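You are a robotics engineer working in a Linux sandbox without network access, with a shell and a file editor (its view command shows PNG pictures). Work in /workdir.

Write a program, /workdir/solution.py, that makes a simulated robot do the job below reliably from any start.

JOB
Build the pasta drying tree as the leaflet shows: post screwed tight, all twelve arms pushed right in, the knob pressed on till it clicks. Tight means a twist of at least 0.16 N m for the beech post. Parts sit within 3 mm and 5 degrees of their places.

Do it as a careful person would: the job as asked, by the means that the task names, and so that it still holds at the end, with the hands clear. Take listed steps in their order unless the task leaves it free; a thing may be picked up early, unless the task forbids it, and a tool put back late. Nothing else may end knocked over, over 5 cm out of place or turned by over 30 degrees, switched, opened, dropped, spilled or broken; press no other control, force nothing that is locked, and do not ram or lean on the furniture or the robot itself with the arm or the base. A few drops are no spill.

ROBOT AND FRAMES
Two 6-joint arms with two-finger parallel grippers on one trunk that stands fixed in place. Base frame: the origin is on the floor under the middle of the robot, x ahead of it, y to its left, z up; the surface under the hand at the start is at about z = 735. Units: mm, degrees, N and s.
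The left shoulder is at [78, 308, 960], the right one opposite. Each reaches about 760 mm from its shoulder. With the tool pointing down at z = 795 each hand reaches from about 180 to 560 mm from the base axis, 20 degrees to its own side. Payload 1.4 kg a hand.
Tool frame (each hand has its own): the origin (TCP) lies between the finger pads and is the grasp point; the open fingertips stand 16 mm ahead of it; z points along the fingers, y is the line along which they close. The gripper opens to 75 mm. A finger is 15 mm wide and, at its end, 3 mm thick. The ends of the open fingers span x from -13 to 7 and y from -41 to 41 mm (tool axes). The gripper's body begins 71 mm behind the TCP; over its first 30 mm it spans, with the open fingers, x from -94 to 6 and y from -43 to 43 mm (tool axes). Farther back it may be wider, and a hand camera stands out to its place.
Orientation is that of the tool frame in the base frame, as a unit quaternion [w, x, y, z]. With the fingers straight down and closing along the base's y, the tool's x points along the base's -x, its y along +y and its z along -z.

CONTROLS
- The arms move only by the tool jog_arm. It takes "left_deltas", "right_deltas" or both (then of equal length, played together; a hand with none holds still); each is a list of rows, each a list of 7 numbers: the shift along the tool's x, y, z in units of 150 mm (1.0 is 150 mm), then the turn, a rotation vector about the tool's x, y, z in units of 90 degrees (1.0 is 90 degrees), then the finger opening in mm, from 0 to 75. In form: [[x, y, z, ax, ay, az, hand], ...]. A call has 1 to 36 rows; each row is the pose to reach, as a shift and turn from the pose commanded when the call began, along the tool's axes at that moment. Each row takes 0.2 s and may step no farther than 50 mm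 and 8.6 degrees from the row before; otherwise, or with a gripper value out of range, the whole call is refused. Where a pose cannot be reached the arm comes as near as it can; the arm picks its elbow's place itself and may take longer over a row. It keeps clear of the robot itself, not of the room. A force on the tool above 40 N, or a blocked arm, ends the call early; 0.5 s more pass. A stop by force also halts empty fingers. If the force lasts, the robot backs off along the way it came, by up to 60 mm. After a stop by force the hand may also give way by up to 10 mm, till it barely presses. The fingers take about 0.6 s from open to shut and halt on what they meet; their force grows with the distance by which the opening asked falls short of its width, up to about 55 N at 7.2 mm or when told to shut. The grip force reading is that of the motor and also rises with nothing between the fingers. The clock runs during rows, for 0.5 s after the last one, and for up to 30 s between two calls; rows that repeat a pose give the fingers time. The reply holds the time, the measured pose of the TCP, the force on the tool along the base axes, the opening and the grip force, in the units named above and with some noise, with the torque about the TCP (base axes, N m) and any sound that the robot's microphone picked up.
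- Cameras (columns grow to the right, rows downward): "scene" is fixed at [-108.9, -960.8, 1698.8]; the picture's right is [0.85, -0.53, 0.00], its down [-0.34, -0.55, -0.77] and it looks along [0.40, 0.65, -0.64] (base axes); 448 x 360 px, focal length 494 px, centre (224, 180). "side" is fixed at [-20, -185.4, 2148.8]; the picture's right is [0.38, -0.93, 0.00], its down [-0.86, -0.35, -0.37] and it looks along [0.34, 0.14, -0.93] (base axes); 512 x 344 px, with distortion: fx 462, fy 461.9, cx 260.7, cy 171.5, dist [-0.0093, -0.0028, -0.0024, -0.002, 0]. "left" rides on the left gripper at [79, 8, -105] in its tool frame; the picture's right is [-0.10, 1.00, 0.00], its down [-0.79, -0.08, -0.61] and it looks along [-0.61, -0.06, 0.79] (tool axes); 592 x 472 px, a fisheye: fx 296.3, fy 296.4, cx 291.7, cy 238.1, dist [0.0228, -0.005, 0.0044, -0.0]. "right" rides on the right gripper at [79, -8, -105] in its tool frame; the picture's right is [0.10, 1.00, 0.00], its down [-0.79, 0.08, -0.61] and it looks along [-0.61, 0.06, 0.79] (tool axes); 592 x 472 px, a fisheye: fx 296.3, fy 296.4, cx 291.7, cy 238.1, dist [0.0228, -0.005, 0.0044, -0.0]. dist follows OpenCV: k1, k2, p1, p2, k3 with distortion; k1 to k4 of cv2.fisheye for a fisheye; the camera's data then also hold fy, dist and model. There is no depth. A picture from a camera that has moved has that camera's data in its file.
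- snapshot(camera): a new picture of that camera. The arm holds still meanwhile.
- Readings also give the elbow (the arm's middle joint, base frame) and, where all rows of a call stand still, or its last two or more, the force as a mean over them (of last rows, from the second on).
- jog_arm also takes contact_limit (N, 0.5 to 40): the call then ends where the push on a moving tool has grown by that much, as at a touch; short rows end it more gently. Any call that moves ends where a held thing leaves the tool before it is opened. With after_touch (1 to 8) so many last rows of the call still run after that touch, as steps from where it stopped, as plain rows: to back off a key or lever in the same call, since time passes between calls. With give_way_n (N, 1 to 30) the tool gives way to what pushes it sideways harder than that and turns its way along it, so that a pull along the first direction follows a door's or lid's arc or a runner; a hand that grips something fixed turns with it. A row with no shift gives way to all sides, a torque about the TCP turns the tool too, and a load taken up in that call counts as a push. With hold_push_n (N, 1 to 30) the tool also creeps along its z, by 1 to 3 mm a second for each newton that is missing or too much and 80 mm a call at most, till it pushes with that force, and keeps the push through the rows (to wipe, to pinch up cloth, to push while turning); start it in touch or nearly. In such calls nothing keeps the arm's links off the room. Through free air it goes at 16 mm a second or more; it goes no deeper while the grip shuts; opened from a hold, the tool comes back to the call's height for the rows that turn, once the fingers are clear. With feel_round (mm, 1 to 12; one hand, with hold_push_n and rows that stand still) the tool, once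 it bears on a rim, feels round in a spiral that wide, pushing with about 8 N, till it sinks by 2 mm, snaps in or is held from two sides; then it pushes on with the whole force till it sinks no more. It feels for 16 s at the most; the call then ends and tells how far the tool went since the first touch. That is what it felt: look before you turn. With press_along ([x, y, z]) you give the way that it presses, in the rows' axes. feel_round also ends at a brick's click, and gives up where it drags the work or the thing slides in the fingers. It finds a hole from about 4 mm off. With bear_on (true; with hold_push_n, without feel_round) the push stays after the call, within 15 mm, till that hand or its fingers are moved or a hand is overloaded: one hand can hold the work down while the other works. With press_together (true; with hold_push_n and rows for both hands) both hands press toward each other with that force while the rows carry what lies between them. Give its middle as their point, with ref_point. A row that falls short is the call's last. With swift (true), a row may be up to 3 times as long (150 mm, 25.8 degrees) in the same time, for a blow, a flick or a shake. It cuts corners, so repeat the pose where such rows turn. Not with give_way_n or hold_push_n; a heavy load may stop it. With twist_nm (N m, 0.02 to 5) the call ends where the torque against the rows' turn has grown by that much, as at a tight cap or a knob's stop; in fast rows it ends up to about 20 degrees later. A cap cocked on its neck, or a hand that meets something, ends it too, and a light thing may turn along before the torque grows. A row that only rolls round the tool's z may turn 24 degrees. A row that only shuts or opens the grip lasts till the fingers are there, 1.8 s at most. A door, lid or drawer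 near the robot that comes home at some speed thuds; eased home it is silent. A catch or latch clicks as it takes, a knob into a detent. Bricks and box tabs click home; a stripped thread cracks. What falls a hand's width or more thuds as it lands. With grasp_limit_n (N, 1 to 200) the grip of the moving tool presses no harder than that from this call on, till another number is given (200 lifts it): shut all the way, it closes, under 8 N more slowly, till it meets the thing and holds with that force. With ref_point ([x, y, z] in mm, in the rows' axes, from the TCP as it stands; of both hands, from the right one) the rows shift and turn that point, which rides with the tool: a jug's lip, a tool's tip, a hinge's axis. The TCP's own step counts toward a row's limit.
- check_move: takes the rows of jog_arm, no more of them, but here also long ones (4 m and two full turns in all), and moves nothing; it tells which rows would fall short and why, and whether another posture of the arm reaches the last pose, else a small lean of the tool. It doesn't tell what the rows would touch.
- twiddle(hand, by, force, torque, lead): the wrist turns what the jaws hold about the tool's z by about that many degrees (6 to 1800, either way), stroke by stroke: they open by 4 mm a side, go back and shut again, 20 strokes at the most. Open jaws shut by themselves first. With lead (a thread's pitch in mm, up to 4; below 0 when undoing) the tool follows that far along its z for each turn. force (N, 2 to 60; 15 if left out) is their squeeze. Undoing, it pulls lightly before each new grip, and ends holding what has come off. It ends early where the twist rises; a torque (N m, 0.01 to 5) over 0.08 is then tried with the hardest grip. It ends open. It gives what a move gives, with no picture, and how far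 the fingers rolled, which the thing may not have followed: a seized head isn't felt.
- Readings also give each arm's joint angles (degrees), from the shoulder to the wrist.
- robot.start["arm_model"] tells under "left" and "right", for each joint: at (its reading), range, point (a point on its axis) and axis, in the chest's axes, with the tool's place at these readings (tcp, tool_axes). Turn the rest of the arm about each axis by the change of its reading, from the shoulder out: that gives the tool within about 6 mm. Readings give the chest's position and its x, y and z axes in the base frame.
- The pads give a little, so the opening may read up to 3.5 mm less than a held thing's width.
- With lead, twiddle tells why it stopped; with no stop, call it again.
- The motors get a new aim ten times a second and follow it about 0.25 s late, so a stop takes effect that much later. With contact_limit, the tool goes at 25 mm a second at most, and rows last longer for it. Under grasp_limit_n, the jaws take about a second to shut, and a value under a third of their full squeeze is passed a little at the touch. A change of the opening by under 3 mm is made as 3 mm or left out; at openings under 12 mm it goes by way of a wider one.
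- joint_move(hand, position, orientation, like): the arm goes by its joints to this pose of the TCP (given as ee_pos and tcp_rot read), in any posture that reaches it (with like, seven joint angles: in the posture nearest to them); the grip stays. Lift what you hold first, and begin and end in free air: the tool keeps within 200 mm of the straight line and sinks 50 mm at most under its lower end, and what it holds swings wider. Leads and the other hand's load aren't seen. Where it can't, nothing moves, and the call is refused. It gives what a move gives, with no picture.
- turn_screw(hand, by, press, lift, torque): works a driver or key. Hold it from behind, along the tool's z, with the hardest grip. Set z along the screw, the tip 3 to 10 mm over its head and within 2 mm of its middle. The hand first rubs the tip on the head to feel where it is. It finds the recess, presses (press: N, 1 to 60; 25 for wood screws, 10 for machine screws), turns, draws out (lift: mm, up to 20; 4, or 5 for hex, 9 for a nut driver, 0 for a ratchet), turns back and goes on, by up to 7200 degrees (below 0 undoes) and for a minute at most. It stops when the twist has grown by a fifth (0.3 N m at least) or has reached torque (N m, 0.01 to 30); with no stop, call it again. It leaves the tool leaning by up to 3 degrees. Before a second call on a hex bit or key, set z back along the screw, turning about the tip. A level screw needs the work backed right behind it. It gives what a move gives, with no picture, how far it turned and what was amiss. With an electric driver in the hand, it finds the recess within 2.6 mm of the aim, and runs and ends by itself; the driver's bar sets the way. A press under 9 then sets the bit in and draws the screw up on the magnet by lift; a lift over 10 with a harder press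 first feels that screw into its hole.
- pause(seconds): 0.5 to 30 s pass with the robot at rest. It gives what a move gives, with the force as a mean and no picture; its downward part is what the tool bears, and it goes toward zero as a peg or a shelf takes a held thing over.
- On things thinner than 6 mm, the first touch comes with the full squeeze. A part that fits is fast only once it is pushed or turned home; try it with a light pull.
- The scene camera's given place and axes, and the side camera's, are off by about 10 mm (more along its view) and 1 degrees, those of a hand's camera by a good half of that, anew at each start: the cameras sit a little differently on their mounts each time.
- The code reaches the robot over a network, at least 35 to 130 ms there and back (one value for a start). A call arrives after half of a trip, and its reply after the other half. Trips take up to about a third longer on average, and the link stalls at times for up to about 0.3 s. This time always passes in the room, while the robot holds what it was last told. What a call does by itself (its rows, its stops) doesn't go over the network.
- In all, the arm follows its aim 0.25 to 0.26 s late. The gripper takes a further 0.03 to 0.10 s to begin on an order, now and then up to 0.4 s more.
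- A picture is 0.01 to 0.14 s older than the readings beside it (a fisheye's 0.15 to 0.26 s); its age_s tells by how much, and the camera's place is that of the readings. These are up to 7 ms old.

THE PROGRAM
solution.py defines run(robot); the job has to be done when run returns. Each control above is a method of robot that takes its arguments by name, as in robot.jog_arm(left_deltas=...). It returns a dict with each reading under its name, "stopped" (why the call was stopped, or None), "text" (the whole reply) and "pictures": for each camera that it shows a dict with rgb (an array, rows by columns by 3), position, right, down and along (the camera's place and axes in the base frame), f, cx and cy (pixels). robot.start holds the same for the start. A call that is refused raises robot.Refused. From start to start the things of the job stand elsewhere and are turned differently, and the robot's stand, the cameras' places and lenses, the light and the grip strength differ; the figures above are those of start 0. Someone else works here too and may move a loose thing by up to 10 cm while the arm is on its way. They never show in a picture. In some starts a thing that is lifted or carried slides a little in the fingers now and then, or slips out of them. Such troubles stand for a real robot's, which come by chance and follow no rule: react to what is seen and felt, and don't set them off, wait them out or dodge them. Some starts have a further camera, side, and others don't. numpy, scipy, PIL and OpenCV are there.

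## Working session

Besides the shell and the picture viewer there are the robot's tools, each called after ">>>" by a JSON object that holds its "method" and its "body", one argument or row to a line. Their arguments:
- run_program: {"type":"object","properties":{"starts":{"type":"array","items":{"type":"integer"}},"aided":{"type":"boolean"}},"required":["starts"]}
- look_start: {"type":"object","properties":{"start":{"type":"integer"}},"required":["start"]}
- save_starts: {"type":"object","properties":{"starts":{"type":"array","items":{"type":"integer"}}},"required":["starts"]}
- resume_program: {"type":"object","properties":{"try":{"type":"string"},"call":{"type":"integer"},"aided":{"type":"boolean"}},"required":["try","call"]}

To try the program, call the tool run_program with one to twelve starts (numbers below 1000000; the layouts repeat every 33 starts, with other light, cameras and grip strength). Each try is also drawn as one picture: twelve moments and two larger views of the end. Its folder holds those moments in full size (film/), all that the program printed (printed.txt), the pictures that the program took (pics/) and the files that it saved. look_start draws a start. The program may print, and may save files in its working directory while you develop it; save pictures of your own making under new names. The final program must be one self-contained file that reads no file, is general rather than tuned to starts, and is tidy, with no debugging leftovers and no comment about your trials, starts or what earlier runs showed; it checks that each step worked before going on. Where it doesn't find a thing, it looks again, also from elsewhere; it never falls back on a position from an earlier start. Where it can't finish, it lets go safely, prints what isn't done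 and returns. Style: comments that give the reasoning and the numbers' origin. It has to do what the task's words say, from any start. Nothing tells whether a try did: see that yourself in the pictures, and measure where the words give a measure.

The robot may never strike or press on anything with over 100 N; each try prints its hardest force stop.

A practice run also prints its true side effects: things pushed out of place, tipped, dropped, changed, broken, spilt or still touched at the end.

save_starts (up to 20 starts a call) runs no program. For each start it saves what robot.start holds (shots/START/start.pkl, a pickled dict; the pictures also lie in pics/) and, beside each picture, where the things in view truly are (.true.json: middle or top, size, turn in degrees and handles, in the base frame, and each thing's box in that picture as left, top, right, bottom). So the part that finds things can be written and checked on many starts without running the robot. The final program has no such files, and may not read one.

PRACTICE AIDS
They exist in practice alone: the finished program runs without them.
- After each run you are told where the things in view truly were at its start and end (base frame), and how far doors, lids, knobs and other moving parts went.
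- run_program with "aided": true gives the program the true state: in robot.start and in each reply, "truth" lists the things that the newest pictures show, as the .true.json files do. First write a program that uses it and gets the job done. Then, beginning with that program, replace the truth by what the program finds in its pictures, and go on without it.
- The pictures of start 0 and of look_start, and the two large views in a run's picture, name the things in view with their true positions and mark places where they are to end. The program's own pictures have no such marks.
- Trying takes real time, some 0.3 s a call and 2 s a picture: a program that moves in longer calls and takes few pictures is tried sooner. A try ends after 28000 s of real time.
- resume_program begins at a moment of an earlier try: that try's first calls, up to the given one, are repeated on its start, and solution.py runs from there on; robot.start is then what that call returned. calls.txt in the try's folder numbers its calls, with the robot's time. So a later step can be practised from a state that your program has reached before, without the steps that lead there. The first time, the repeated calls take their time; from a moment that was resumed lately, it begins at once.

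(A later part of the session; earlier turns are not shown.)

```bash
cd /workdir && python3 - <<'E'
import json,re,collections
for s in (3,6):
    P=json.load(open(f'runs/012_start{s}/probe.json'))
    c=collections.Counter()
    for p in P:
        t=re.sub(r'-?[\d.]+','N',p['text']); c[(p['kind'],t[:150])]+=1
    for k,v in c.most_common(12): print(v,k)
print([p['text'] for p in P if 'body' in p['text']][:2])
E
```

```text
118 ('free', 'every row is in reach')
74 ('plate', 'every row is in reach')
8 ('plate', "left hand would fall short: row N, N, N, N, N, N, N, N, N, N, N, N (row N: the arm would meet the robot's body; short by N mm and N degrees; no clear ")
7 ('plate', "left hand would fall short: row N, N, N, N, N, N, N, N, N (row N: the arm would meet the robot's body; short by N mm and N degrees; no clear posture r")
7 ('plate', "right hand would fall short: row N, N, N, N, N, N, N, N, N, N, N, N (row N: the arm would meet the robot's body; short by N mm and N degrees; no clear")
7 ('plate', "left hand would fall short: row N, N, N, N, N, N, N (row N: the arm would meet the robot's body; short by N mm and N degrees; no clear posture reaches")
7 ('plate', "left hand would fall short: row N, N, N (row N: the arm would meet the robot's body; short by N mm and N degrees; no clear posture reaches the last po")
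6 ('plate', "right hand would fall short: row N, N, N, N, N (row N: the arm would meet the robot's body; short by N mm and N degrees; no clear posture reaches the ")
6 ('plate', "right hand would fall short: row N, N, N, N, N, N, N, N, N, N (row N: the arm would meet the robot's body; short by N mm and N degrees; no clear postu")
6 ('plate', "right hand would fall short: row N (row N: the arm would meet the robot's body; short by N mm and N degrees; no clear posture reaches the last pose fr")
5 ('plate', "right hand would fall short: row N, N, N, N, N, N, N, N, N (row N: the arm would meet the robot's body; short by N mm and N degrees; no clear posture ")
5 ('plate', "left hand would fall short: row N, N, N, N, N (row N: the arm would meet the robot's body; short by N mm and N degrees; no clear posture reaches the l")
118 ('free', 'every row is in reach')
83 ('plate', 'every row is in reach')
9 ('plate', "left hand would fall short: row N, N, N, N, N, N, N (row N: the arm would meet the robot's body; short by N mm and N degrees; no clear posture reaches")
7 ('plate', "left hand would fall short: row N, N, N, N, N, N, N, N, N, N (row N: the arm would meet the robot's body; short by N mm and N degrees; no clear postur")
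7 ('plate', "right hand would fall short: row N, N, N, N, N, N, N, N, N, N (row N: the arm would meet the robot's body; short by N mm and N degrees; no clear postu")
7 ('plate', "right hand would fall short: row N, N, N, N, N, N, N (row N: the arm would meet the robot's body; short by N mm and N degrees; no clear posture reache")
6 ('plate', "left hand would fall short: row N, N, N, N, N, N, N, N (row N: the arm would meet the robot's body; short by N mm and N degrees; no clear posture reac")
6 ('plate', "right hand would fall short: row N (row N: the arm would meet the robot's body; short by N mm and N degrees; no clear posture reaches the last pose fr")
6 ('plate', "right hand would fall short: row N, N, N, N, N, N, N, N, N, N, N, N, N, N (row N: the arm would meet the robot's body; short by N mm and N degrees; no")
5 ('plate', "right hand would fall short: row N, N, N, N, N, N, N, N, N, N, N (row N: the arm would meet the robot's body; short by N mm and N degrees; no clear po")
5 ('plate', "left hand would fall short: row N, N, N, N, N, N, N, N, N, N, N (row N: the arm would meet the robot's body; short by N mm and N degrees; no clear pos")
5 ('plate', "left hand would fall short: row N, N, N (row N: the arm would meet the robot's body; short by N mm and N degrees; no clear posture reaches the last po")
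["left hand would fall short: row 26, 27, 28, 29, 30, 31, 32, 33, 34, 35 (row 26: the arm would meet the robot's body; short by 10.0 mm and 0.0 degrees; no clear posture reaches the last pose from here)", "right hand would fall short: row 25, 26, 27, 28, 29, 30, 31, 32, 33, 34, 35 (row 25: the arm would meet the robot's body; short by 8.0 mm and 0.0 degrees; no clear posture reaches the last pose from here)"]
```

```bash
cd /workdir && cat > t_body.py <<'E'
import json,re,numpy as np
from scipy.optimize import least_squares
from replay import load
g=load(None); globals().update({k:g[k] for k in ('chain','carry','FINGER_BALLS','BODY_BALLS','norm','place')})
B=[];F=[]
for s in (3,6):
    for p in json.load(open(f'runs/012_start{s}/probe.json')):
        Q=np.array(p['Q']); m=re.search(r'\(row (\d+): ([^;]*); short by ([\d.]+) mm and ([\d.]+)',p['text'])
        if m:
            k=int(m[1])-1
            if p['kind']=='free' or 'body' not in m[2] or k<4: print(s,p['kind'],p['side'],Q[k].round(),place(chain(p['side'],Q[k])[0]).round(),p['text'][-170:]); continue
            f=min(1,float(m[3])/10); B.append((s,p['side'],Q[k]+(Q[k-1]-Q[k])*f))
        elif 'every' in p['text']: F+= [(s,p['side'],q) for q in Q[-12::3]]
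        else: print(p['text'])
def poses(L): 
    r=[chain(sd,q) for _,sd,q in L]; return np.array([x[0] for x in r]),np.array([x[1] for x in r])
TB,PB=poses(B);TF,PF=poses(F)
fing=FINGER_BALLS+[0,25,0,0]
def dist(x,T,P,full=False):
    hand=np.vstack([fing,fing*[1,-1,1,1],BODY_BALLS,x[4:8]])
    c=carry(T,hand[:,:3]); links=np.stack([P[:,3]+t*(P[:,k]-P[:,3]) for k,t in ((4,.5),(2,0),(2,.25),(2,.5))],1)
    c=np.concatenate([c,links],1); r=np.r_[hand[:,3],48,48,40,40]
    o=np.stack([c[...,0]-x[0],abs(c[...,1])-x[1],np.maximum(c[...,2]-x[3],x[2]-c[...,2])],-1)
    d=norm(np.maximum(o,0))+np.minimum(o.max(-1),0)-r
    return (d.min(1),d.argmin(1),c[np.arange(len(c)),d.argmin(1)]) if full else d.min(1)
f=lambda x:np.r_[dist(x,TB,PB),np.minimum(dist(x,TF,PF),0)]
r=least_squares(f,[150,420,850,900,85,0,-112,20],loss='soft_l1',f_scale=3); x=r.x; print(x.round(1),len(B))
d,i,c=dist(x,TB,PB,True); print(np.percentile(d,[0,5,25,50,75,95,100]).round(1),np.sort(dist(x,TF,PF))[:8].round(1))
for k in np.unique(i): print(k,(i==k).sum(),d[i==k].round().astype(int)[:25])
for k in np.argsort(-d)[:10]: print(B[k][0],B[k][1],B[k][2].round(),d[k].round(),i[k],c[k].round(),place(TB[k]).round())
E
python3 t_body.py
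```

```text
3 plate -1 [ 86.  55.  66.  82. 155.   0.] [240.  69. 923.] her arm; short by 8.0 mm and 0.0 degrees; no clear posture reaches the last pose from here; it does with the tool turned by [1.0, 14.0, -6.0] degrees about the base axes)
3 free -1 [ 69.  44. 117.  51. 148. -91.] [ 311. -100.  832.] ulder); short by 4.0 mm and 89.0 degrees; no clear posture reaches the last pose from here; it does with the tool turned by [3.0, 11.0, -9.0] degrees about the base axes)
3 free -1 [ 14.  70.  37. -46.  19. -73.] [ 678.    2. 1108.] right hand would fall short: row 28 (row 28: the arm is stretched; short by 11.0 mm and 271.0 degrees; another posture of the arm reaches the last pose)
6 free -1 [ 45.  64.  86. -49.  30. -89.] [416. 228. 854.] right hand would fall short: row 26 (row 26: the arm is stretched; short by 18.0 mm and 233.0 degrees; another posture of the arm reaches the last pose)
6 free 1 [ 64.  71.  44. -17. 119. -94.] [ 477. -291.  970.] r arm; short by 4.0 mm and 0.0 degrees; no clear posture reaches the last pose from here; it does with the tool turned by [-6.0, -6.0, -12.0] degrees about the base axes)
[ 170.7  426.7  572.7  876.8  280.7  -23.3 -180.6 -206.4] 282
[-35.3 -21.5  -7.2   1.9   9.2  63.   89. ] [-22.  -17.  -16.8 -14.1 -14.1 -13.1 -13.1 -13.1]
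0 26 [ 31  42  69  86  -7  74  42   1  28  30  22  -6   7  37 -15 -12  89  80  47  80  21   1  -8  -4  19]
1 10 [73  2 63 55  2 76 38  4 26  6]
4 3 [ 1  1 12]
6 2 [20 -9]
7 6 [ 0 -3  1 -7  0  2]
8 1 [-3]
10 21 [-3  7 -7  6  5  5  7  8  9  7  5 -2  0 -2  6  8  6  5 12  8  1]
11 4 [ 1 11  5  6]
12 5 [15 16 -2 -6  9]
13 15 [  5   7   8  40 -11  69  45  33  33  -7  27  40   6  76  12]
14 11 [  6  51  57 -11   2 -11  84  59   2   0  10]
15 3 [-12  -6   0]
16 1 [6]
17 4 [ 2  3 -7 -4]
18 1 [-1]
19 1 [-5]
20 7 [-2 -4 -1 -2 -3  6  0]
22 1 [-4]
23 15 [ 7 10 -2  3  5  7  6  2 -1  0 12  6 40  3  5]
24 5 [ 5 -2  6  7 10]
25 4 [ 6 -8 19  5]
26 2 [-1 -3]
27 2 [-15   7]
28 1 [-11]
30 5 [ 2  9  8  4 11]
31 3 [ 0  9 -2]
32 5 [  1   9 -11  18  -1]
33 2 [32 -3]
34 8 [  2  10   9  15  14 -10  10 -11]
35 4 [-15 -28   3 -20]
36 18 [-13 -25 -21  -3 -26 -29 -27 -11 -20 -19 -19  -3   7 -13 -11 -20 -17 -20]
37 84 [  7 -35   4   5 -22 -11  -1  -8 -12   4  -2   0 -13  18  -3  -9  62   6  85  18  32 -24  13   6  -5]
38 1 [-25]
42 1 [-7]
6 -1 [ 12. -36. 127.  84.  85. -51.] 89.0 0 [ 141. -286.  970.] [ 165. -297.  983.]
3 1 [ 91.  11.  97.  59. 130.  69.] 86.0 0 [145. -37. 966.] [130. -61. 977.]
3 1 [ 33. -52. 142.  63. 134.  54.] 85.0 37 [109. 234. 982.] [220. 304. 975.]
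6 1 [  16.  -39.  143.   70.  121. -102.] 84.0 14 [201. 392. 959.] [225. 379. 974.]
3 -1 [ -3. -32. 142.  42.  97.  13.] 82.0 37 [ 150. -285.  979.] [ 264. -322.  924.]
6 1 [-41. -43. 132.  82. 105.  58.] 80.0 0 [103. 367. 961.] [130. 370. 974.]
6 -1 [  4. -27. 139.  49.  90.   1.] 80.0 0 [ 249. -259.  907.] [ 248. -287.  920.]
6 -1 [ 96.  15.  98.  82. 123.  -4.] 76.0 1 [111. -54. 957.] [127. -51. 983.]
6 1 [-16. -35. 130.  82.  86. -57.] 76.0 13 [138. 334. 956.] [156. 353. 969.]
3 -1 [ 19. -37. 131.  84.  80. -83.] 74.0 0 [ 144. -284.  955.] [ 170. -279.  968.]
```

```bash
cd /workdir && cat >> t_body.py <<'E'
print('-----')
def seg(c,a,b):
    a=a[:,None];b=b[:,None]; t=np.clip(((c-a)*(b-a)).sum(-1)/((b-a)**2).sum(-1),0,1); return norm(c-a-t[...,None]*(b-a))
def dist(x,T,P,full=False):
    hand=np.vstack([fing,fing*[1,-1,1,1],BODY_BALLS[:-3],[x[4],0,x[5],x[6]],BODY_BALLS[-2:]])
    c=carry(T,hand[:,:3]); r=hand[:,3]
    links=np.stack([P[:,3]+t*(P[:,k]-P[:,3]) for k,t in ((4,.5),(2,0))],1); c=np.concatenate([c,links],1); r=np.r_[r,48,48]
    o=np.stack([c[...,0]-x[0],abs(c[...,1])-x[1],np.maximum(c[...,2]-x[3],x[2]-c[...,2])],-1)
    d=norm(np.maximum(o,0))+np.minimum(o.max(-1),0)-r
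    pole=norm(c[...,:2]-[x[7],0])-x[8]-r
    sh=seg(c,P[:,0]-[0,0,70],P[:,0]+[0,0,1])-x[9]-r
    up=(seg(c,P[:,1],P[:,2])-x[10]-r)
    D=np.stack([d,pole,sh,up],-1); k=D.reshape(len(D),-1).argmin(1); m=D.reshape(len(D),-1).min(1)
    return (m,k//4,k%4,c[np.arange(len(c)),k//4]) if full else m
f=lambda x:np.r_[dist(x,TB,PB),np.minimum(dist(x,TF,PF),0)]
r=least_squares(f,[170,420,850,890,85,-112,20,0,40,50,45],loss='soft_l1',f_scale=3); x=r.x; print(x.round(1),len(B))
d,i,w,c=dist(x,TB,PB,True); print(np.percentile(d,[0,5,25,50,75,95,100]).round(1),np.sort(dist(x,TF,PF))[:8].round(1))
for k in range(4): print(k,(w==k).sum(),np.percentile(d[w==k],[0,10,50,90,100]).round())
for k in np.argsort(-d)[:14]: print(B[k][0],B[k][1],B[k][2].round(),d[k].round(),i[k],w[k],c[k].round(),place(TB[k]).round())
E
python3 t_body.py | sed -n '/-----/,$p'
```

```text
-----
[  173.9   437.1   804.1   864.7    92.5  -121.7     1.6 -1500.6   554.3    64.3    56.1] 282
[-31.4 -17.6  -3.5   0.4   4.5  14.1  97.6] [-15.9 -15.5 -11.2  -8.7  -7.8  -4.6  -2.1  -2.1]
0 211 [-31.  -7.   0.   9.  98.]Traceback (most recent call last):
  File "/workdir/t_body.py", line 48, in <module>
    for k in range(4): print(k,(w==k).sum(),np.percentile(d[w==k],[0,10,50,90,100]).round())
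                                            ~~~~~~~~~~~~~^^^^^^^^^^^^^^^^^^^^^^^^^^
    return _quantile_unchecked(
        a, q, axis, out, overwrite_input, method, keepdims, weights)
    return _ureduce(a,
                    func=_quantile_ureduce_func,
    ...<5 lines>...
                    overwrite_input=overwrite_input,
                    method=method)
    r = func(a, **kwargs)
    result = _quantile(arr,
                       quantiles=q,
    ...<2 lines>...
                       out=out,
                       weights=wgt)
    slices_having_nans = np.isnan(arr[-1, ...])
                                  ~~~^^^^^^^^^
IndexError: index -1 is out of bounds for axis 0 with size 0
```

```bash
cd /workdir && cat >> t_body.py <<'E'
E
python3 - <<'E'
import re
s=open('/workdir/t_body.py').read()
s=s[:s.index("def dist(x,T,P,full=False)")]+'''
def seg(c,a,b):
    a=a[:,None];b=b[:,None]; t=np.clip(((c-a)*(b-a)).sum(-1)/((b-a)**2).sum(-1),0,1); return norm(c-a-t[...,None]*(b-a))
CAM=0
def dist(x,T,P,full=False):
    hand=np.vstack([fing,fing*[1,-1,1,1],BODY_BALLS[:-3]]+[BODY_BALLS[-3:]]*CAM)
    c=carry(T,hand[:,:3]); r=hand[:,3]
    links=np.stack([P[:,3]+t*(P[:,k]-P[:,3]) for k,t in ((4,.5),(2,0))],1); c=np.concatenate([c,links],1); r=np.r_[r,48,48]
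    o=np.stack([c[...,0]-x[0],abs(c[...,1])-x[1],np.maximum(c[...,2]-x[3],x[2]-c[...,2])],-1)
    d=norm(np.maximum(o,0))+np.minimum(o.max(-1),0)-r
    pole=norm(c[...,:2])-x[4]-r
    sh=seg(c,P[:,0]-[0,0,70],P[:,0]+[0,0,1])-x[5]-r
    up=(seg(c,P[:,1],P[:,2])-x[6]-r)
    D=np.stack([d,pole,sh,up],-1); k=D.reshape(len(D),-1).argmin(1); m=D.reshape(len(D),-1).min(1)
    return (m,k//4,k%4,c[np.arange(len(c)),k//4]) if full else m
for CAM in (0,1):
  f=lambda x:np.r_[dist(x,TB,PB),np.minimum(dist(x,TF,PF),0)]
  r=least_squares(f,[170,420,850,890,80,50,45],loss='soft_l1',f_scale=3); x=r.x; print(CAM,x.round(1),len(B),r.cost)
  d,i,w,c=dist(x,TB,PB,True); print(np.percentile(d,[0,5,25,50,75,95,100]).round(1),np.sort(dist(x,TF,PF))[:8].round(1))
  for k in np.unique(w): print(k,(w==k).sum(),np.percentile(d[w==k],[0,10,50,90,100]).round())
  for k in np.argsort(-d)[:10]: print(B[k][0],B[k][1],B[k][2].round(),d[k].round(),i[k],w[k],c[k].round(),place(TB[k]).round())
'''
open('/workdir/t_body.py','w').write(s)
E
python3 t_body.py | tail -n +6
```

```text
0 [256.  444.6 880.9 857.9  10.1 -20.7  60.4] 282 8694.694519232955
[-36.  -26.4  -8.4   1.    7.   37.7  61.2] [-25.7 -21.4 -20.2 -17.8 -17.8 -17.8 -15.9  -9.6]
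0 208 [-36. -21.   1.  17.  61.]
1 12 [-26. -26.   1.  23.  36.]
3 62 [-28. -12.   1.  13.  58.]
6 -1 [ 55. -41. 149.  30.  99.  10.] 61.0 13 0 [ 230. -141.  923.] [ 207. -125.  934.]
3 1 [ 44. -45. 150.  33.  77. -15.] 59.0 13 0 [173. 116. 920.] [194. 135. 931.]
6 -1 [-59. -33. 136.  59.  94.  12.] 58.0 23 3 [ 101. -441.  997.] [ 140. -438.  941.]
3 -1 [ 72.  26. 107.  20. 154.  60.] 57.0 20 0 [284.  27. 918.] [318.  58. 901.]
6 -1 [-84.   5. 141.  58.  19.  -5.] 51.0 24 0 [ 170. -459.  922.] [ 230. -421.  951.]
6 1 [ 66.   1. 152. -44. 113.   8.] 50.0 13 0 [265. -60. 912.] [274. -32. 917.]
3 -1 [ -3. -32. 142.  42.  97.  13.] 50.0 13 0 [ 260. -349.  912.] [ 264. -322.  924.]
3 -1 [-54.  -8. 155.  -4. 110.  24.] 49.0 38 3 [ 157. -435. 1049.] [ 190. -549.  837.]
6 -1 [-42. -25. 135.  64.  91.   7.] 49.0 20 3 [ 141. -413.  962.] [ 166. -390.  927.]
3 1 [-47. -23. 135.  60.  89.  -7.] 46.0 13 0 [182. 394. 908.] [165. 415. 921.]
1 [191.3 442.5 871.2 855.6   4.7 -44.2  54.1] 282 4765.350013457698
[-37.3 -19.4  -5.6   0.5   4.9  13.3  40.9] [-22.9 -18.9 -18.2 -14.7 -14.  -11.1  -6.8  -6.5]
0 199 [-37. -11.   0.   8.  26.]
1 12 [-21. -20.  -0.  21.  41.]
3 71 [-23. -18.   2.   9.  17.]
3 -1 [100. -15. 130.  55. 140.  78.] 41.0 36 1 [  25.  -90. 1091.] [120. -60. 951.]
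3 -1 [-24.  16. 151. -11.  88.  -5.] 26.0 38 0 [ 214. -377.  838.] [ 305. -407.  752.]
3 1 [ 33.  48. 127.  54. 121. -24.] 23.0 26 0 [214. 235. 832.] [210. 323. 794.]
3 1 [ 99.  -7. 130.  51. 138.  81.] 22.0 36 1 [  24.   71. 1065.] [115.  47. 921.]
3 -1 [ 58.  37. 119. -15.  85.  23.] 21.0 39 0 [220.  15. 848.] [269.  99. 759.]
6 1 [ 46.  57. 114.  69. 118. -39.] 21.0 36 0 [249. 104. 833.] [230. 271. 798.]
6 -1 [-14.  16. 150.  -3.  83. -20.] 19.0 38 0 [ 212. -365.  845.] [ 298. -353.  750.]
3 -1 [100. -12. 144.  25. 141.  61.] 19.0 37 0 [  4. -98. 894.] [120. -37. 898.]
6 -1 [ 64. -56. 166.  14. 117.  17.] 17.0 41 3 [  83. -253. 1082.] [ 214. -132.  920.]
3 1 [ 90.  17. 100.  63. 128.  90.] 16.0 37 1 [  3. -41. 957.] [130. -41. 924.]
```

```bash
cd /workdir && python3 - <<'E'
s=open('/workdir/t_body.py').read()
s=s[:s.index("CAM=0")]+'''
def dist(x,T,P,full=False):
    hand=np.vstack([fing,fing*[1,-1,1,1],BODY_BALLS[:-3],[x[7],0,x[8],x[9]],[52,0,-118,x[10]],[22,0,-130,x[10]]])
    c=carry(T,hand[:,:3]); r=hand[:,3]
    links=np.stack([P[:,3]+t*(P[:,k]-P[:,3]) for k,t in ((4,.5),(2,0))],1); c=np.concatenate([c,links],1); r=np.r_[r,48,48]
    o=np.stack([c[...,0]-x[0],abs(c[...,1])-x[1],np.maximum(c[...,2]-x[3],x[2]-c[...,2])],-1)
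    d=norm(np.maximum(o,0))+np.minimum(o.max(-1),0)-r
    pole=norm(c[...,:2])-x[4]-r
    sh=seg(c,P[:,0]-[0,0,70],P[:,0]+[0,0,1])-x[5]-r
    up=(seg(c,P[:,1],P[:,2])-x[6]-r)
    D=np.stack([d,pole,sh,up],-1); k=D.reshape(len(D),-1).argmin(1); m=D.reshape(len(D),-1).min(1)
    return (m,k//4,k%4,c[np.arange(len(c)),k//4]) if full else m
def f(x):
    b=dist(x,TB,PB); return np.r_[b,0.5*np.minimum(dist(x,TF,PF),0)]
best=None
for z1 in (870,890,910):
  for x0 in (170,190):
    r=least_squares(f,[x0,430,z1-45,z1,40,45,45,85,-110,25,14],bounds=([100,300,700,850,20,30,20,60,-140,10,5],[260,500,880,930,120,80,80,120,-80,50,40]),loss='soft_l1',f_scale=3)
    if best is None or r.cost<best.cost: best=r
x=best.x; print(x.round(1),len(B),best.cost)
d,i,w,c=dist(x,TB,PB,True); print(np.percentile(d,[0,5,25,50,75,95,100]).round(1),np.sort(dist(x,TF,PF))[:8].round(1))
for k in np.unique(w): print(k,(w==k).sum(),np.percentile(d[w==k],[0,10,50,90,100]).round())
for k in np.unique(i[w==0]): print(k,d[(w==0)&(i==k)].round().astype(int)[:30], c[(w==0)&(i==k),2].round().astype(int)[:12])
'''
open('/workdir/t_body.py','w').write(s)
E
python3 t_body.py | tail -n +6
```

```text
[ 174.1  439.1  799.8  862.9   20.    52.1   56.8   81.3 -119.8   10.     5. ] 282 3516.1748582252285
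[-36.4 -19.3  -4.7   0.2   3.2   8.4  25.7] [-16.6 -16.4 -11.6  -9.8  -7.5  -6.   -4.9  -3.2]
0 202 [-31.  -9.   0.   6.  22.]
1 12 [-36. -36. -12.   7.  26.]
2 1 [-0. -0. -0. -0. -0.]
3 67 [-25. -11.   1.   6.  14.]
0 [22  7 -3  7 -3 -1 -1  0 -7] [889 874 857 874 860 866 865 842 817]
1 [3 0] [870 867]
2 [0 1] [865 859]
4 [-2 -6  1 -8] [864 861 858 851]
6 [-2] [867]
7 [-3 -1 -3  4 -2] [860 867 851 860 868]
9 [-3 -2  5 -2] [867 870 817 870]
10 [ 4  5  2 -4  1  2  4  5  5  4  1  0 -5  2  0  3  3  1  4  2] [846 836 858 858 847 844 831 826 831 844 831 873]
11 [-1  0  1  2  5] [870 857 860 854 797]
12 [11  8 12 10  4 14  5] [857 866 837 883 857 855 854]
13 [ 2 -9 -1] [869 858 856]
14 [-1  3  3] [863 870 870]
15 [ 1 -6  1] [861 854 861]
16 [ 0 -2] [857 865]
17 [ 1 -3 -4 -5  1] [867 865 864 864 858]
20 [ 0 -1 -1  1  0  0] [869 866 871 873 855 870]
22 [-1 -4] [870 864]
23 [ 4  1  1  1  3  3  3 -4  4 -6  2 -1  1  0  2 -5  2] [858 817 869 818 804 790 822 851 877 854 844 856]
24 [1 3 2 2 3 6 7] [828 877 852 872 822 806 858]
25 [7] [826]
26 [-4  1 -8] [856 843 851]
28 [-13 -11] [791 862]
30 [ 6  4 -4  8] [866 836 847 852]
31 [-4  6  0  1 -4] [851 858 831 841 869]
32 [-3 14  3 -1 -5  8] [844 878 874 856 835 865]
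33 [2] [873]
34 [13  7 12  6 -3] [878 869 867 832 868]
35 [-12 -18] [883 887]
36 [ -9 -11 -24  -3 -31 -25 -29 -14 -23 -13 -22  -6 -16 -23 -17 -24] [890 900 801 898 869 828 871 811 841 889 847 800]
37 [  6   3   3   0  -7   0   7   1  -8   7   2   6   1   2   0  -4  -3  -5   1   0   1 -11  -4  -9   2  -6   7   3   2  -6] [807 876 827 872 846 872 812 873 830 845 867 856]
40 [ -7 -20] [848 806]
```

```bash
cd /workdir && python3 mont.py v/m.png 2 1.7 runs/011_start9/pics/063_right.png runs/011_start9/pics/041_right.png runs/011_start9/pics/051_right.png runs/011_start5/pics/$(ls runs/011_start5/pics | grep png | tail -1); grep -E "^\[(44|46|49|51|53)\]   see" runs/011_start9/dbg.txt | cut -c1-150; tail -12 runs/011_start5/dbg.txt | cut -c1-200
```

```text
[44]   see l post n=61 share=0.33 m=12 res=0.35 [-1.78  0.46 -0.34  0.3   1.88 -2.37  0.01]
[46]   see r foot n=83 share=0.90 m=6 res=0.30 [-2.22  1.29  0.31 -0.14  0.18  0.19 -0.08]
[46]   see r post n=89 share=0.80 m=5 res=0.22 [-0.81 -4.81  0.02 -1.04 -0.88 -0.33  0.05]
[49]   see r foot n=76 share=0.89 m=2 res=0.25 [-0.3   0.18 -0.36 -0.09 -0.01  0.05 -0.09]
[49]   see r post n=89 share=0.82 m=53 res=0.41 [ 0.74  3.6   2.    0.3   0.03 -0.1  -0.03]
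[49]   see r post n=88 share=0.81 m=2 res=0.25 [ 0.69  4.69  2.05  0.46  0.12 -0.14  0.15]
[51]   see r foot n=76 share=0.92 m=1 res=0.26 [-0.23  0.12 -0.08 -0.06  0.01  0.02 -0.06]
[51]   see r post n=90 share=0.78 m=5 res=0.26 [-0.12  1.08 -0.08  0.25 -0.   -0.34  0.23]
[53]   see r foot n=76 share=0.95 m=0 res=0.33 [-0.09  0.02 -0.06 -0.05 -0.    0.01 -0.04]
[53]   see r post n=87 share=0.81 m=4 res=0.25 [0.01 0.34 0.18 0.05 0.01 0.03 0.22]
    getattr(self, self.steps[0])()
    ~~~~~~~~~~~~~~~~~~~~~~~~~~~~^^
  File "solution.py", line 1393, in park_knob
    self.move(knob, *plan)
    ~~~~~~~~~^^^^^^^^^^^^^
  File "solution.py", line 1327, in move
    self.take({arm: (thing, grasp)})
    ~~~~~~~~~^^^^^^^^^^^^^^^^^^^^^^^
  File "solution.py", line 1276, in take
    raise Mishap(f"the {thing.name} is not where it was")
<run_path>.Mishap: the knob is not where it was
```

View /workdir/v/m.png

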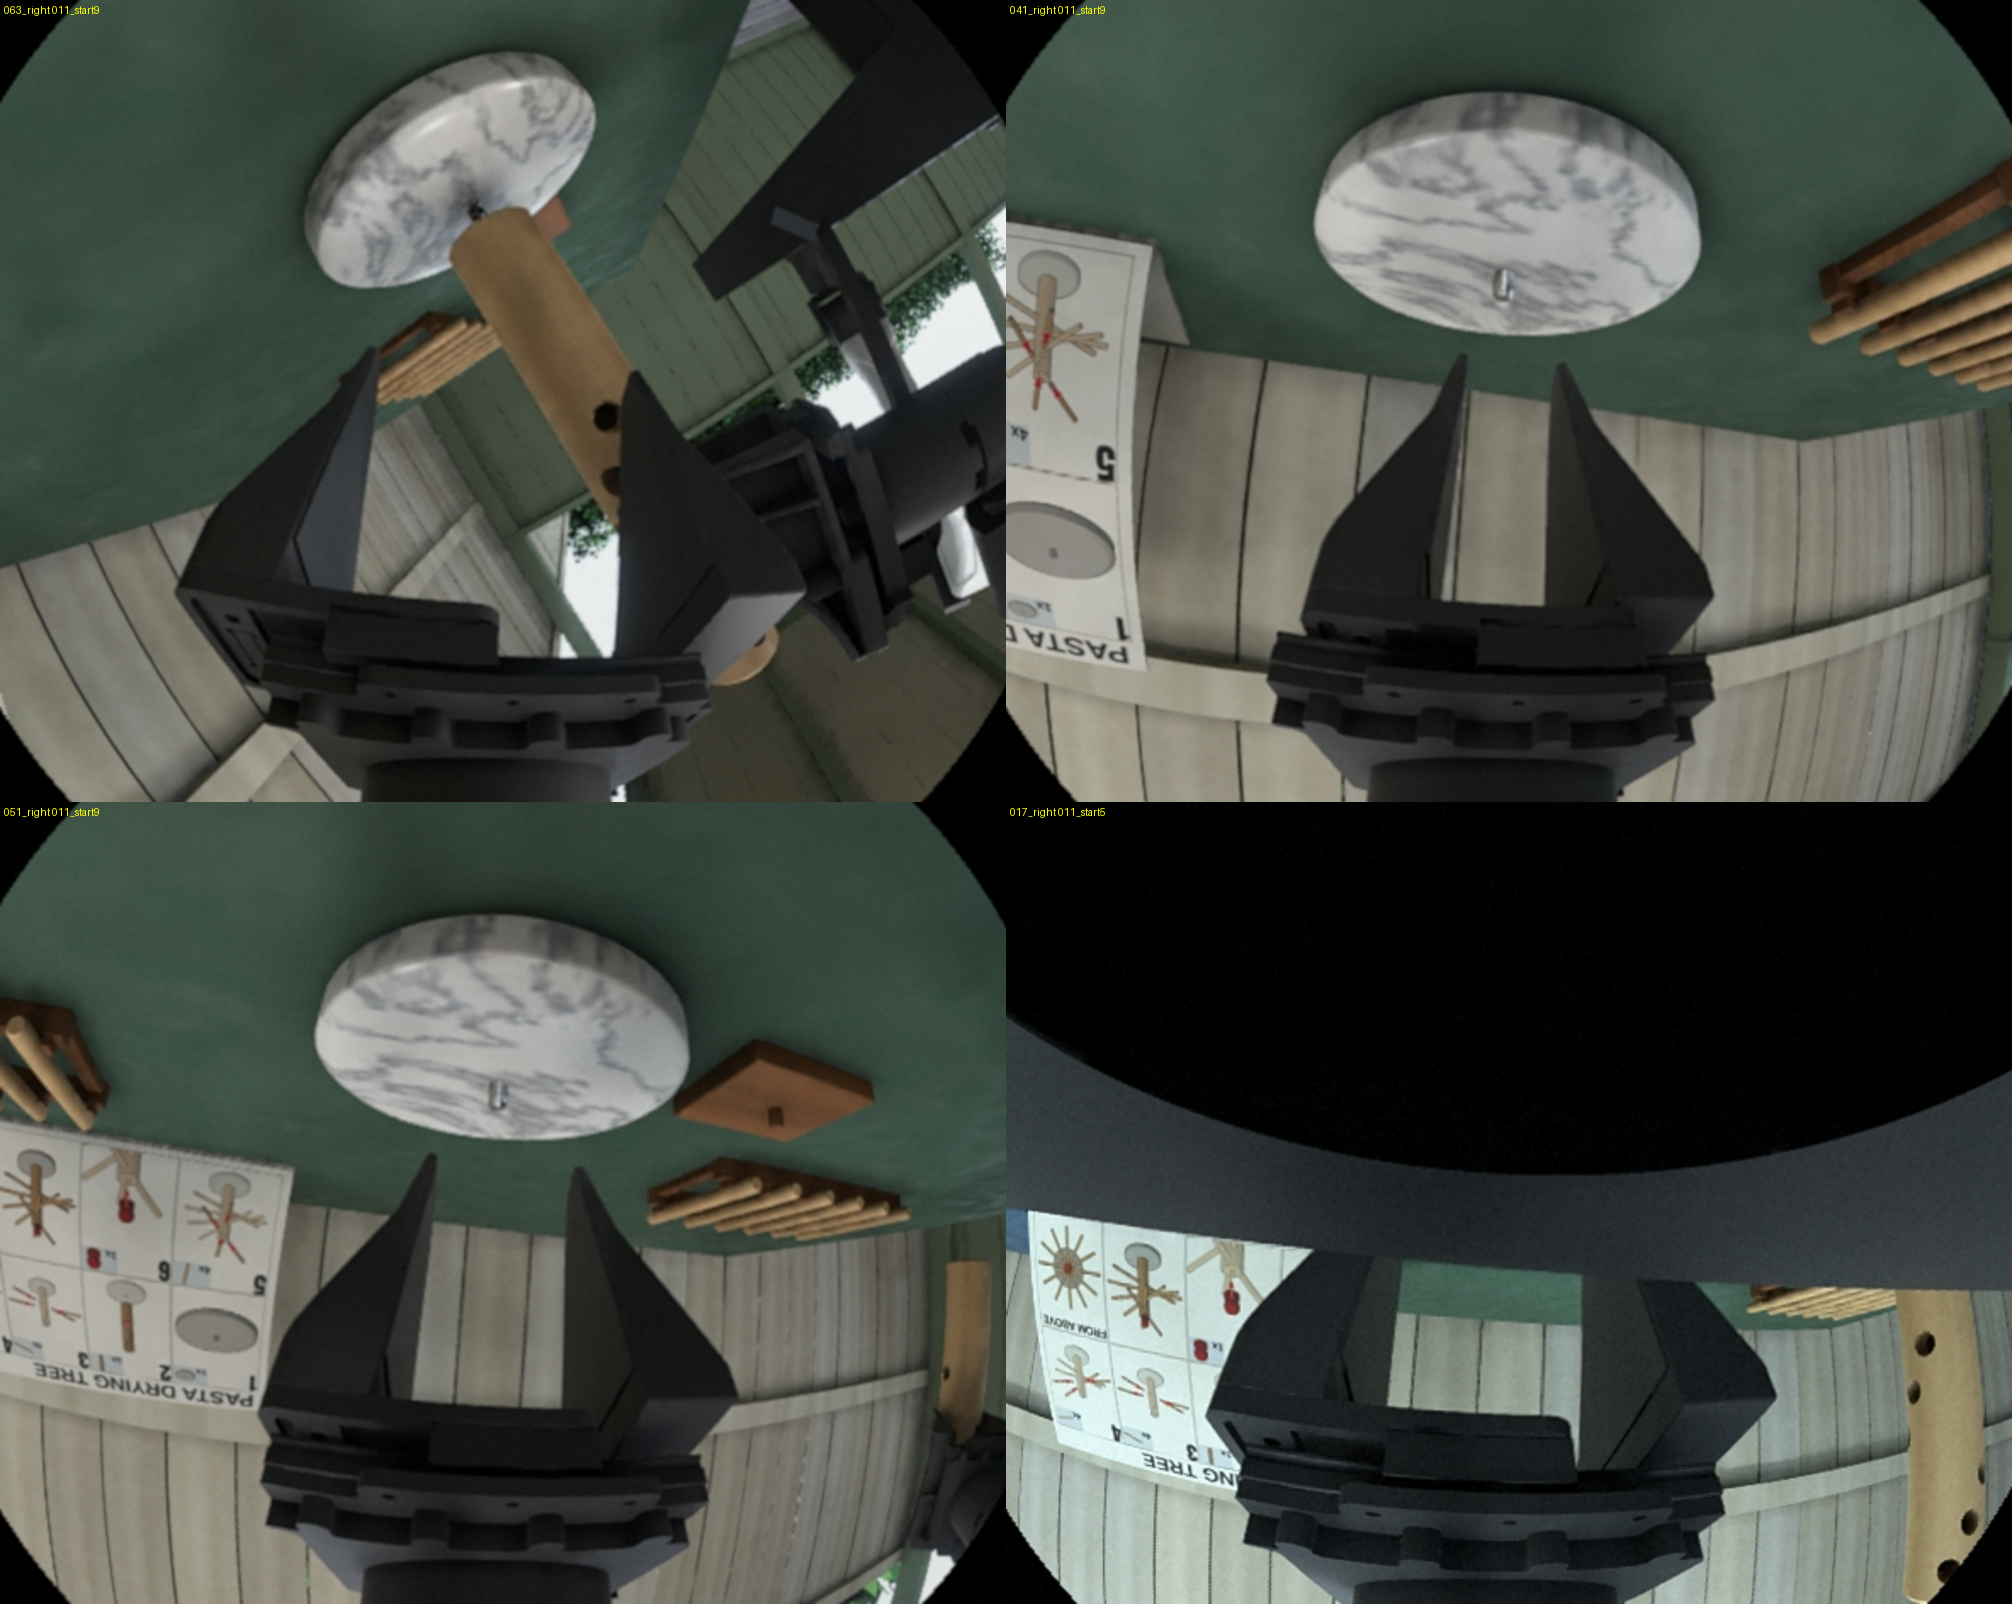

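```bash
cd /workdir && cat > t_foot.py <<'E'
from replay import *
import io,re
d='/workdir/runs/011_start9'
for H,bev in ((20,1.5),(22,1.5),(24,1.5),(24,2.5),(24,3.5),(26,2.5)):
    subprocess.run(['python3','/workdir/build.py','out=/tmp/x.py'])
    src=open('/tmp/x.py').read().replace('FOOT = [upright("marble", 0, FOOT_H, FOOT_R)]',f'FOOT = [upright("marble", 0, {H}, FOOT_R)]').replace('rim = end + r * ring - BEVEL *',f'rim = end + r * ring - ({bev} if r>50 else BEVEL) *')
    g={'__name__':'sol'}; exec(src,g); os.chdir('/tmp/rp')
    g['experiment']=lambda job:(job.steps.pop(),job.finish())
    try: g['run'](Fake(d))
    except Done as e: pass
    L=[l for l in open('dbg.txt') if 'see' in l and ' foot' in l]
    print(H,bev,' '.join(re.sub(r'.*share=(\S+) m=(\S+) res=(\S+).*\n',r'\1/\2/\3',l) for l in L[-14:]))
    print('    ',[l.strip()[5:] for l in open('dbg.txt') if 'post off' in l])
E
python3 t_foot.py
```

```text
20 1.5 0.97/0/0.12 1.00/0/0.10 0.92/0/0.09 0.98/0/0.11 0.98/0/0.11 1.00/0/0.14 0.97/0/0.12 0.83/8/0.17 0.82/2/0.33 0.83/2/0.35 0.90/6/0.30 0.89/2/0.25 0.92/1/0.26 0.95/0/0.33
     ['post off [  3.61   0.77 -11.96  -0.19  -0.04  -0.  ]', 'post off [ 0.54 -4.59 -2.71 -0.82 -0.14 -0.  ]', 'post off [-1.03 -1.25  1.27 -0.32  0.08  0.  ]', 'post off [-1.01  0.05  1.48  0.09  0.07 -0.  ]']
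22 1.5 0.87/1/0.17 0.95/1/0.12 0.91/2/0.15 0.97/1/0.14 0.81/4/0.13 0.97/2/0.10 1.00/2/0.09 0.92/1/0.12 0.98/2/0.17 1.00/1/0.11 1.00/3/0.15 0.97/2/0.14 0.80/15/0.16 0.68/1/0.35
     []
24 1.5 0.87/4/0.20 0.93/4/0.14 0.89/8/0.10 0.95/6/0.17 0.79/8/0.26 0.94/8/0.14 1.00/7/0.14 0.92/3/0.14 1.00/7/0.19 0.96/4/0.14 1.00/11/0.17 0.97/7/0.18 0.72/33/0.25 0.79/17/0.19
     []
24 2.5 0.87/2/0.17 0.95/1/0.12 0.89/3/0.12 0.97/2/0.15 0.86/6/0.19 0.97/3/0.09 0.97/2/0.09 0.92/1/0.11 0.98/3/0.16 1.00/2/0.10 1.00/4/0.14 0.97/2/0.13 0.76/28/0.23 0.76/2/0.34
     []
24 3.5 0.89/0/0.08 0.82/0/0.17 0.94/0/0.14 0.89/0/0.12 0.97/1/0.12 1.00/1/0.10 1.00/1/0.13 0.89/0/0.07 0.98/1/0.18 1.00/1/0.14 1.00/1/0.13 0.97/2/0.12 0.75/28/0.20 0.95/2/0.34
     []
26 2.5 0.87/6/0.21 0.95/4/0.14 0.89/9/0.11 0.95/7/0.17 0.79/10/0.27 0.94/11/0.12 0.97/7/0.09 0.92/3/0.13 1.00/8/0.19 0.98/5/0.12 1.00/12/0.15 0.97/8/0.20 0.66/51/0.39 0.78/31/0.23
     []
```

```bash
cd /workdir && cat > t_foot.py <<'E'
from replay import *
import io,re
d='/workdir/runs/011_start9'
subprocess.run(['python3','/workdir/build.py','out=/tmp/x.py'])
for H,bev,bb in ((20,1.5,1.5),(24,4,1.5),(24,5,1.5),(24,6,1.5),(24,8,1.5),(24,5,3),(24,4,4)):
    src=open('/tmp/x.py').read().replace('FOOT = [upright("marble", 0, FOOT_H, FOOT_R)]',f'FOOT = [upright("marble", 0, {H}, FOOT_R)]').replace('rim = end + r * ring - BEVEL *',f'rim = end + r * ring - (({bev} if end is b else {bb}) if r>50 else BEVEL) *')
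    g={'__name__':'sol'}; exec(src,g); os.chdir('/tmp/rp')
    g['experiment']=lambda job:(job.steps.pop(),job.finish())
    try: g['run'](Fake(d))
    except Done as e: pass
    L=[l for l in open('dbg.txt') if 'see' in l and ' foot' in l]
    print(H,bev,bb,' '.join(re.sub(r'.*share=(\S+) m=(\S+) res=(\S+).*\n',r'\1/\2/\3',l) for l in L[-12:]))
E
python3 t_foot.py; python3 mont.py v/m.png 2 5 crop=170,40,430,210 runs/011_start9/pics/041_right.png runs/011_start9/pics/063_right.png
```

```text
20 1.5 1.5 0.92/0/0.09 0.98/0/0.11 0.98/0/0.11 1.00/0/0.14 0.97/0/0.12 0.83/8/0.17 0.82/2/0.33 0.83/2/0.35 0.90/6/0.30 0.89/2/0.25 0.92/1/0.26 0.95/0/0.33
24 4 1.5 0.92/1/0.13 0.90/3/0.13 0.97/2/0.17 0.97/3/0.11 0.95/1/0.11 0.89/0/0.11 0.98/2/0.21 1.00/1/0.13 1.00/3/0.14 0.97/2/0.16 0.79/24/0.24 0.77/4/0.29
24 5 1.5 0.94/0/0.15 0.90/2/0.16 0.97/1/0.14 1.00/1/0.10 1.00/0/0.14 0.87/0/0.08 0.97/1/0.20 1.00/1/0.13 1.00/1/0.16 0.97/1/0.14 0.79/22/0.24 0.84/7/0.24
24 6 1.5 0.81/1/0.24 0.91/0/0.17 0.90/1/0.16 0.97/1/0.13 1.00/0/0.11 1.00/0/0.08 0.97/1/0.23 1.00/0/0.14 1.00/0/0.16 0.97/1/0.14 0.78/21/0.21 0.93/9/0.25
24 8 1.5 1.00/1/0.11 0.82/1/0.20 0.89/1/0.15 0.90/2/0.14 0.97/2/0.15 1.00/0/0.15 1.00/2/0.12 1.00/1/0.20 0.98/1/0.17 1.00/1/0.16 0.97/2/0.13 0.76/20/0.17
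24 5 3 0.86/1/0.05 0.97/0/0.17 1.00/0/0.14 1.00/1/0.15 0.97/2/0.15 0.75/25/0.16 1.00/5/0.26 1.00/2/0.21 0.96/18/0.25 1.00/5/0.24 1.00/3/0.23 0.98/2/0.24
24 4 4 0.84/0/0.17 0.89/0/0.14 0.89/0/0.12 0.97/2/0.15 1.00/1/0.10 0.95/2/0.12 0.88/0/0.07 1.00/1/0.16 1.00/1/0.14 1.00/1/0.11 0.97/3/0.14 0.77/29/0.17
```

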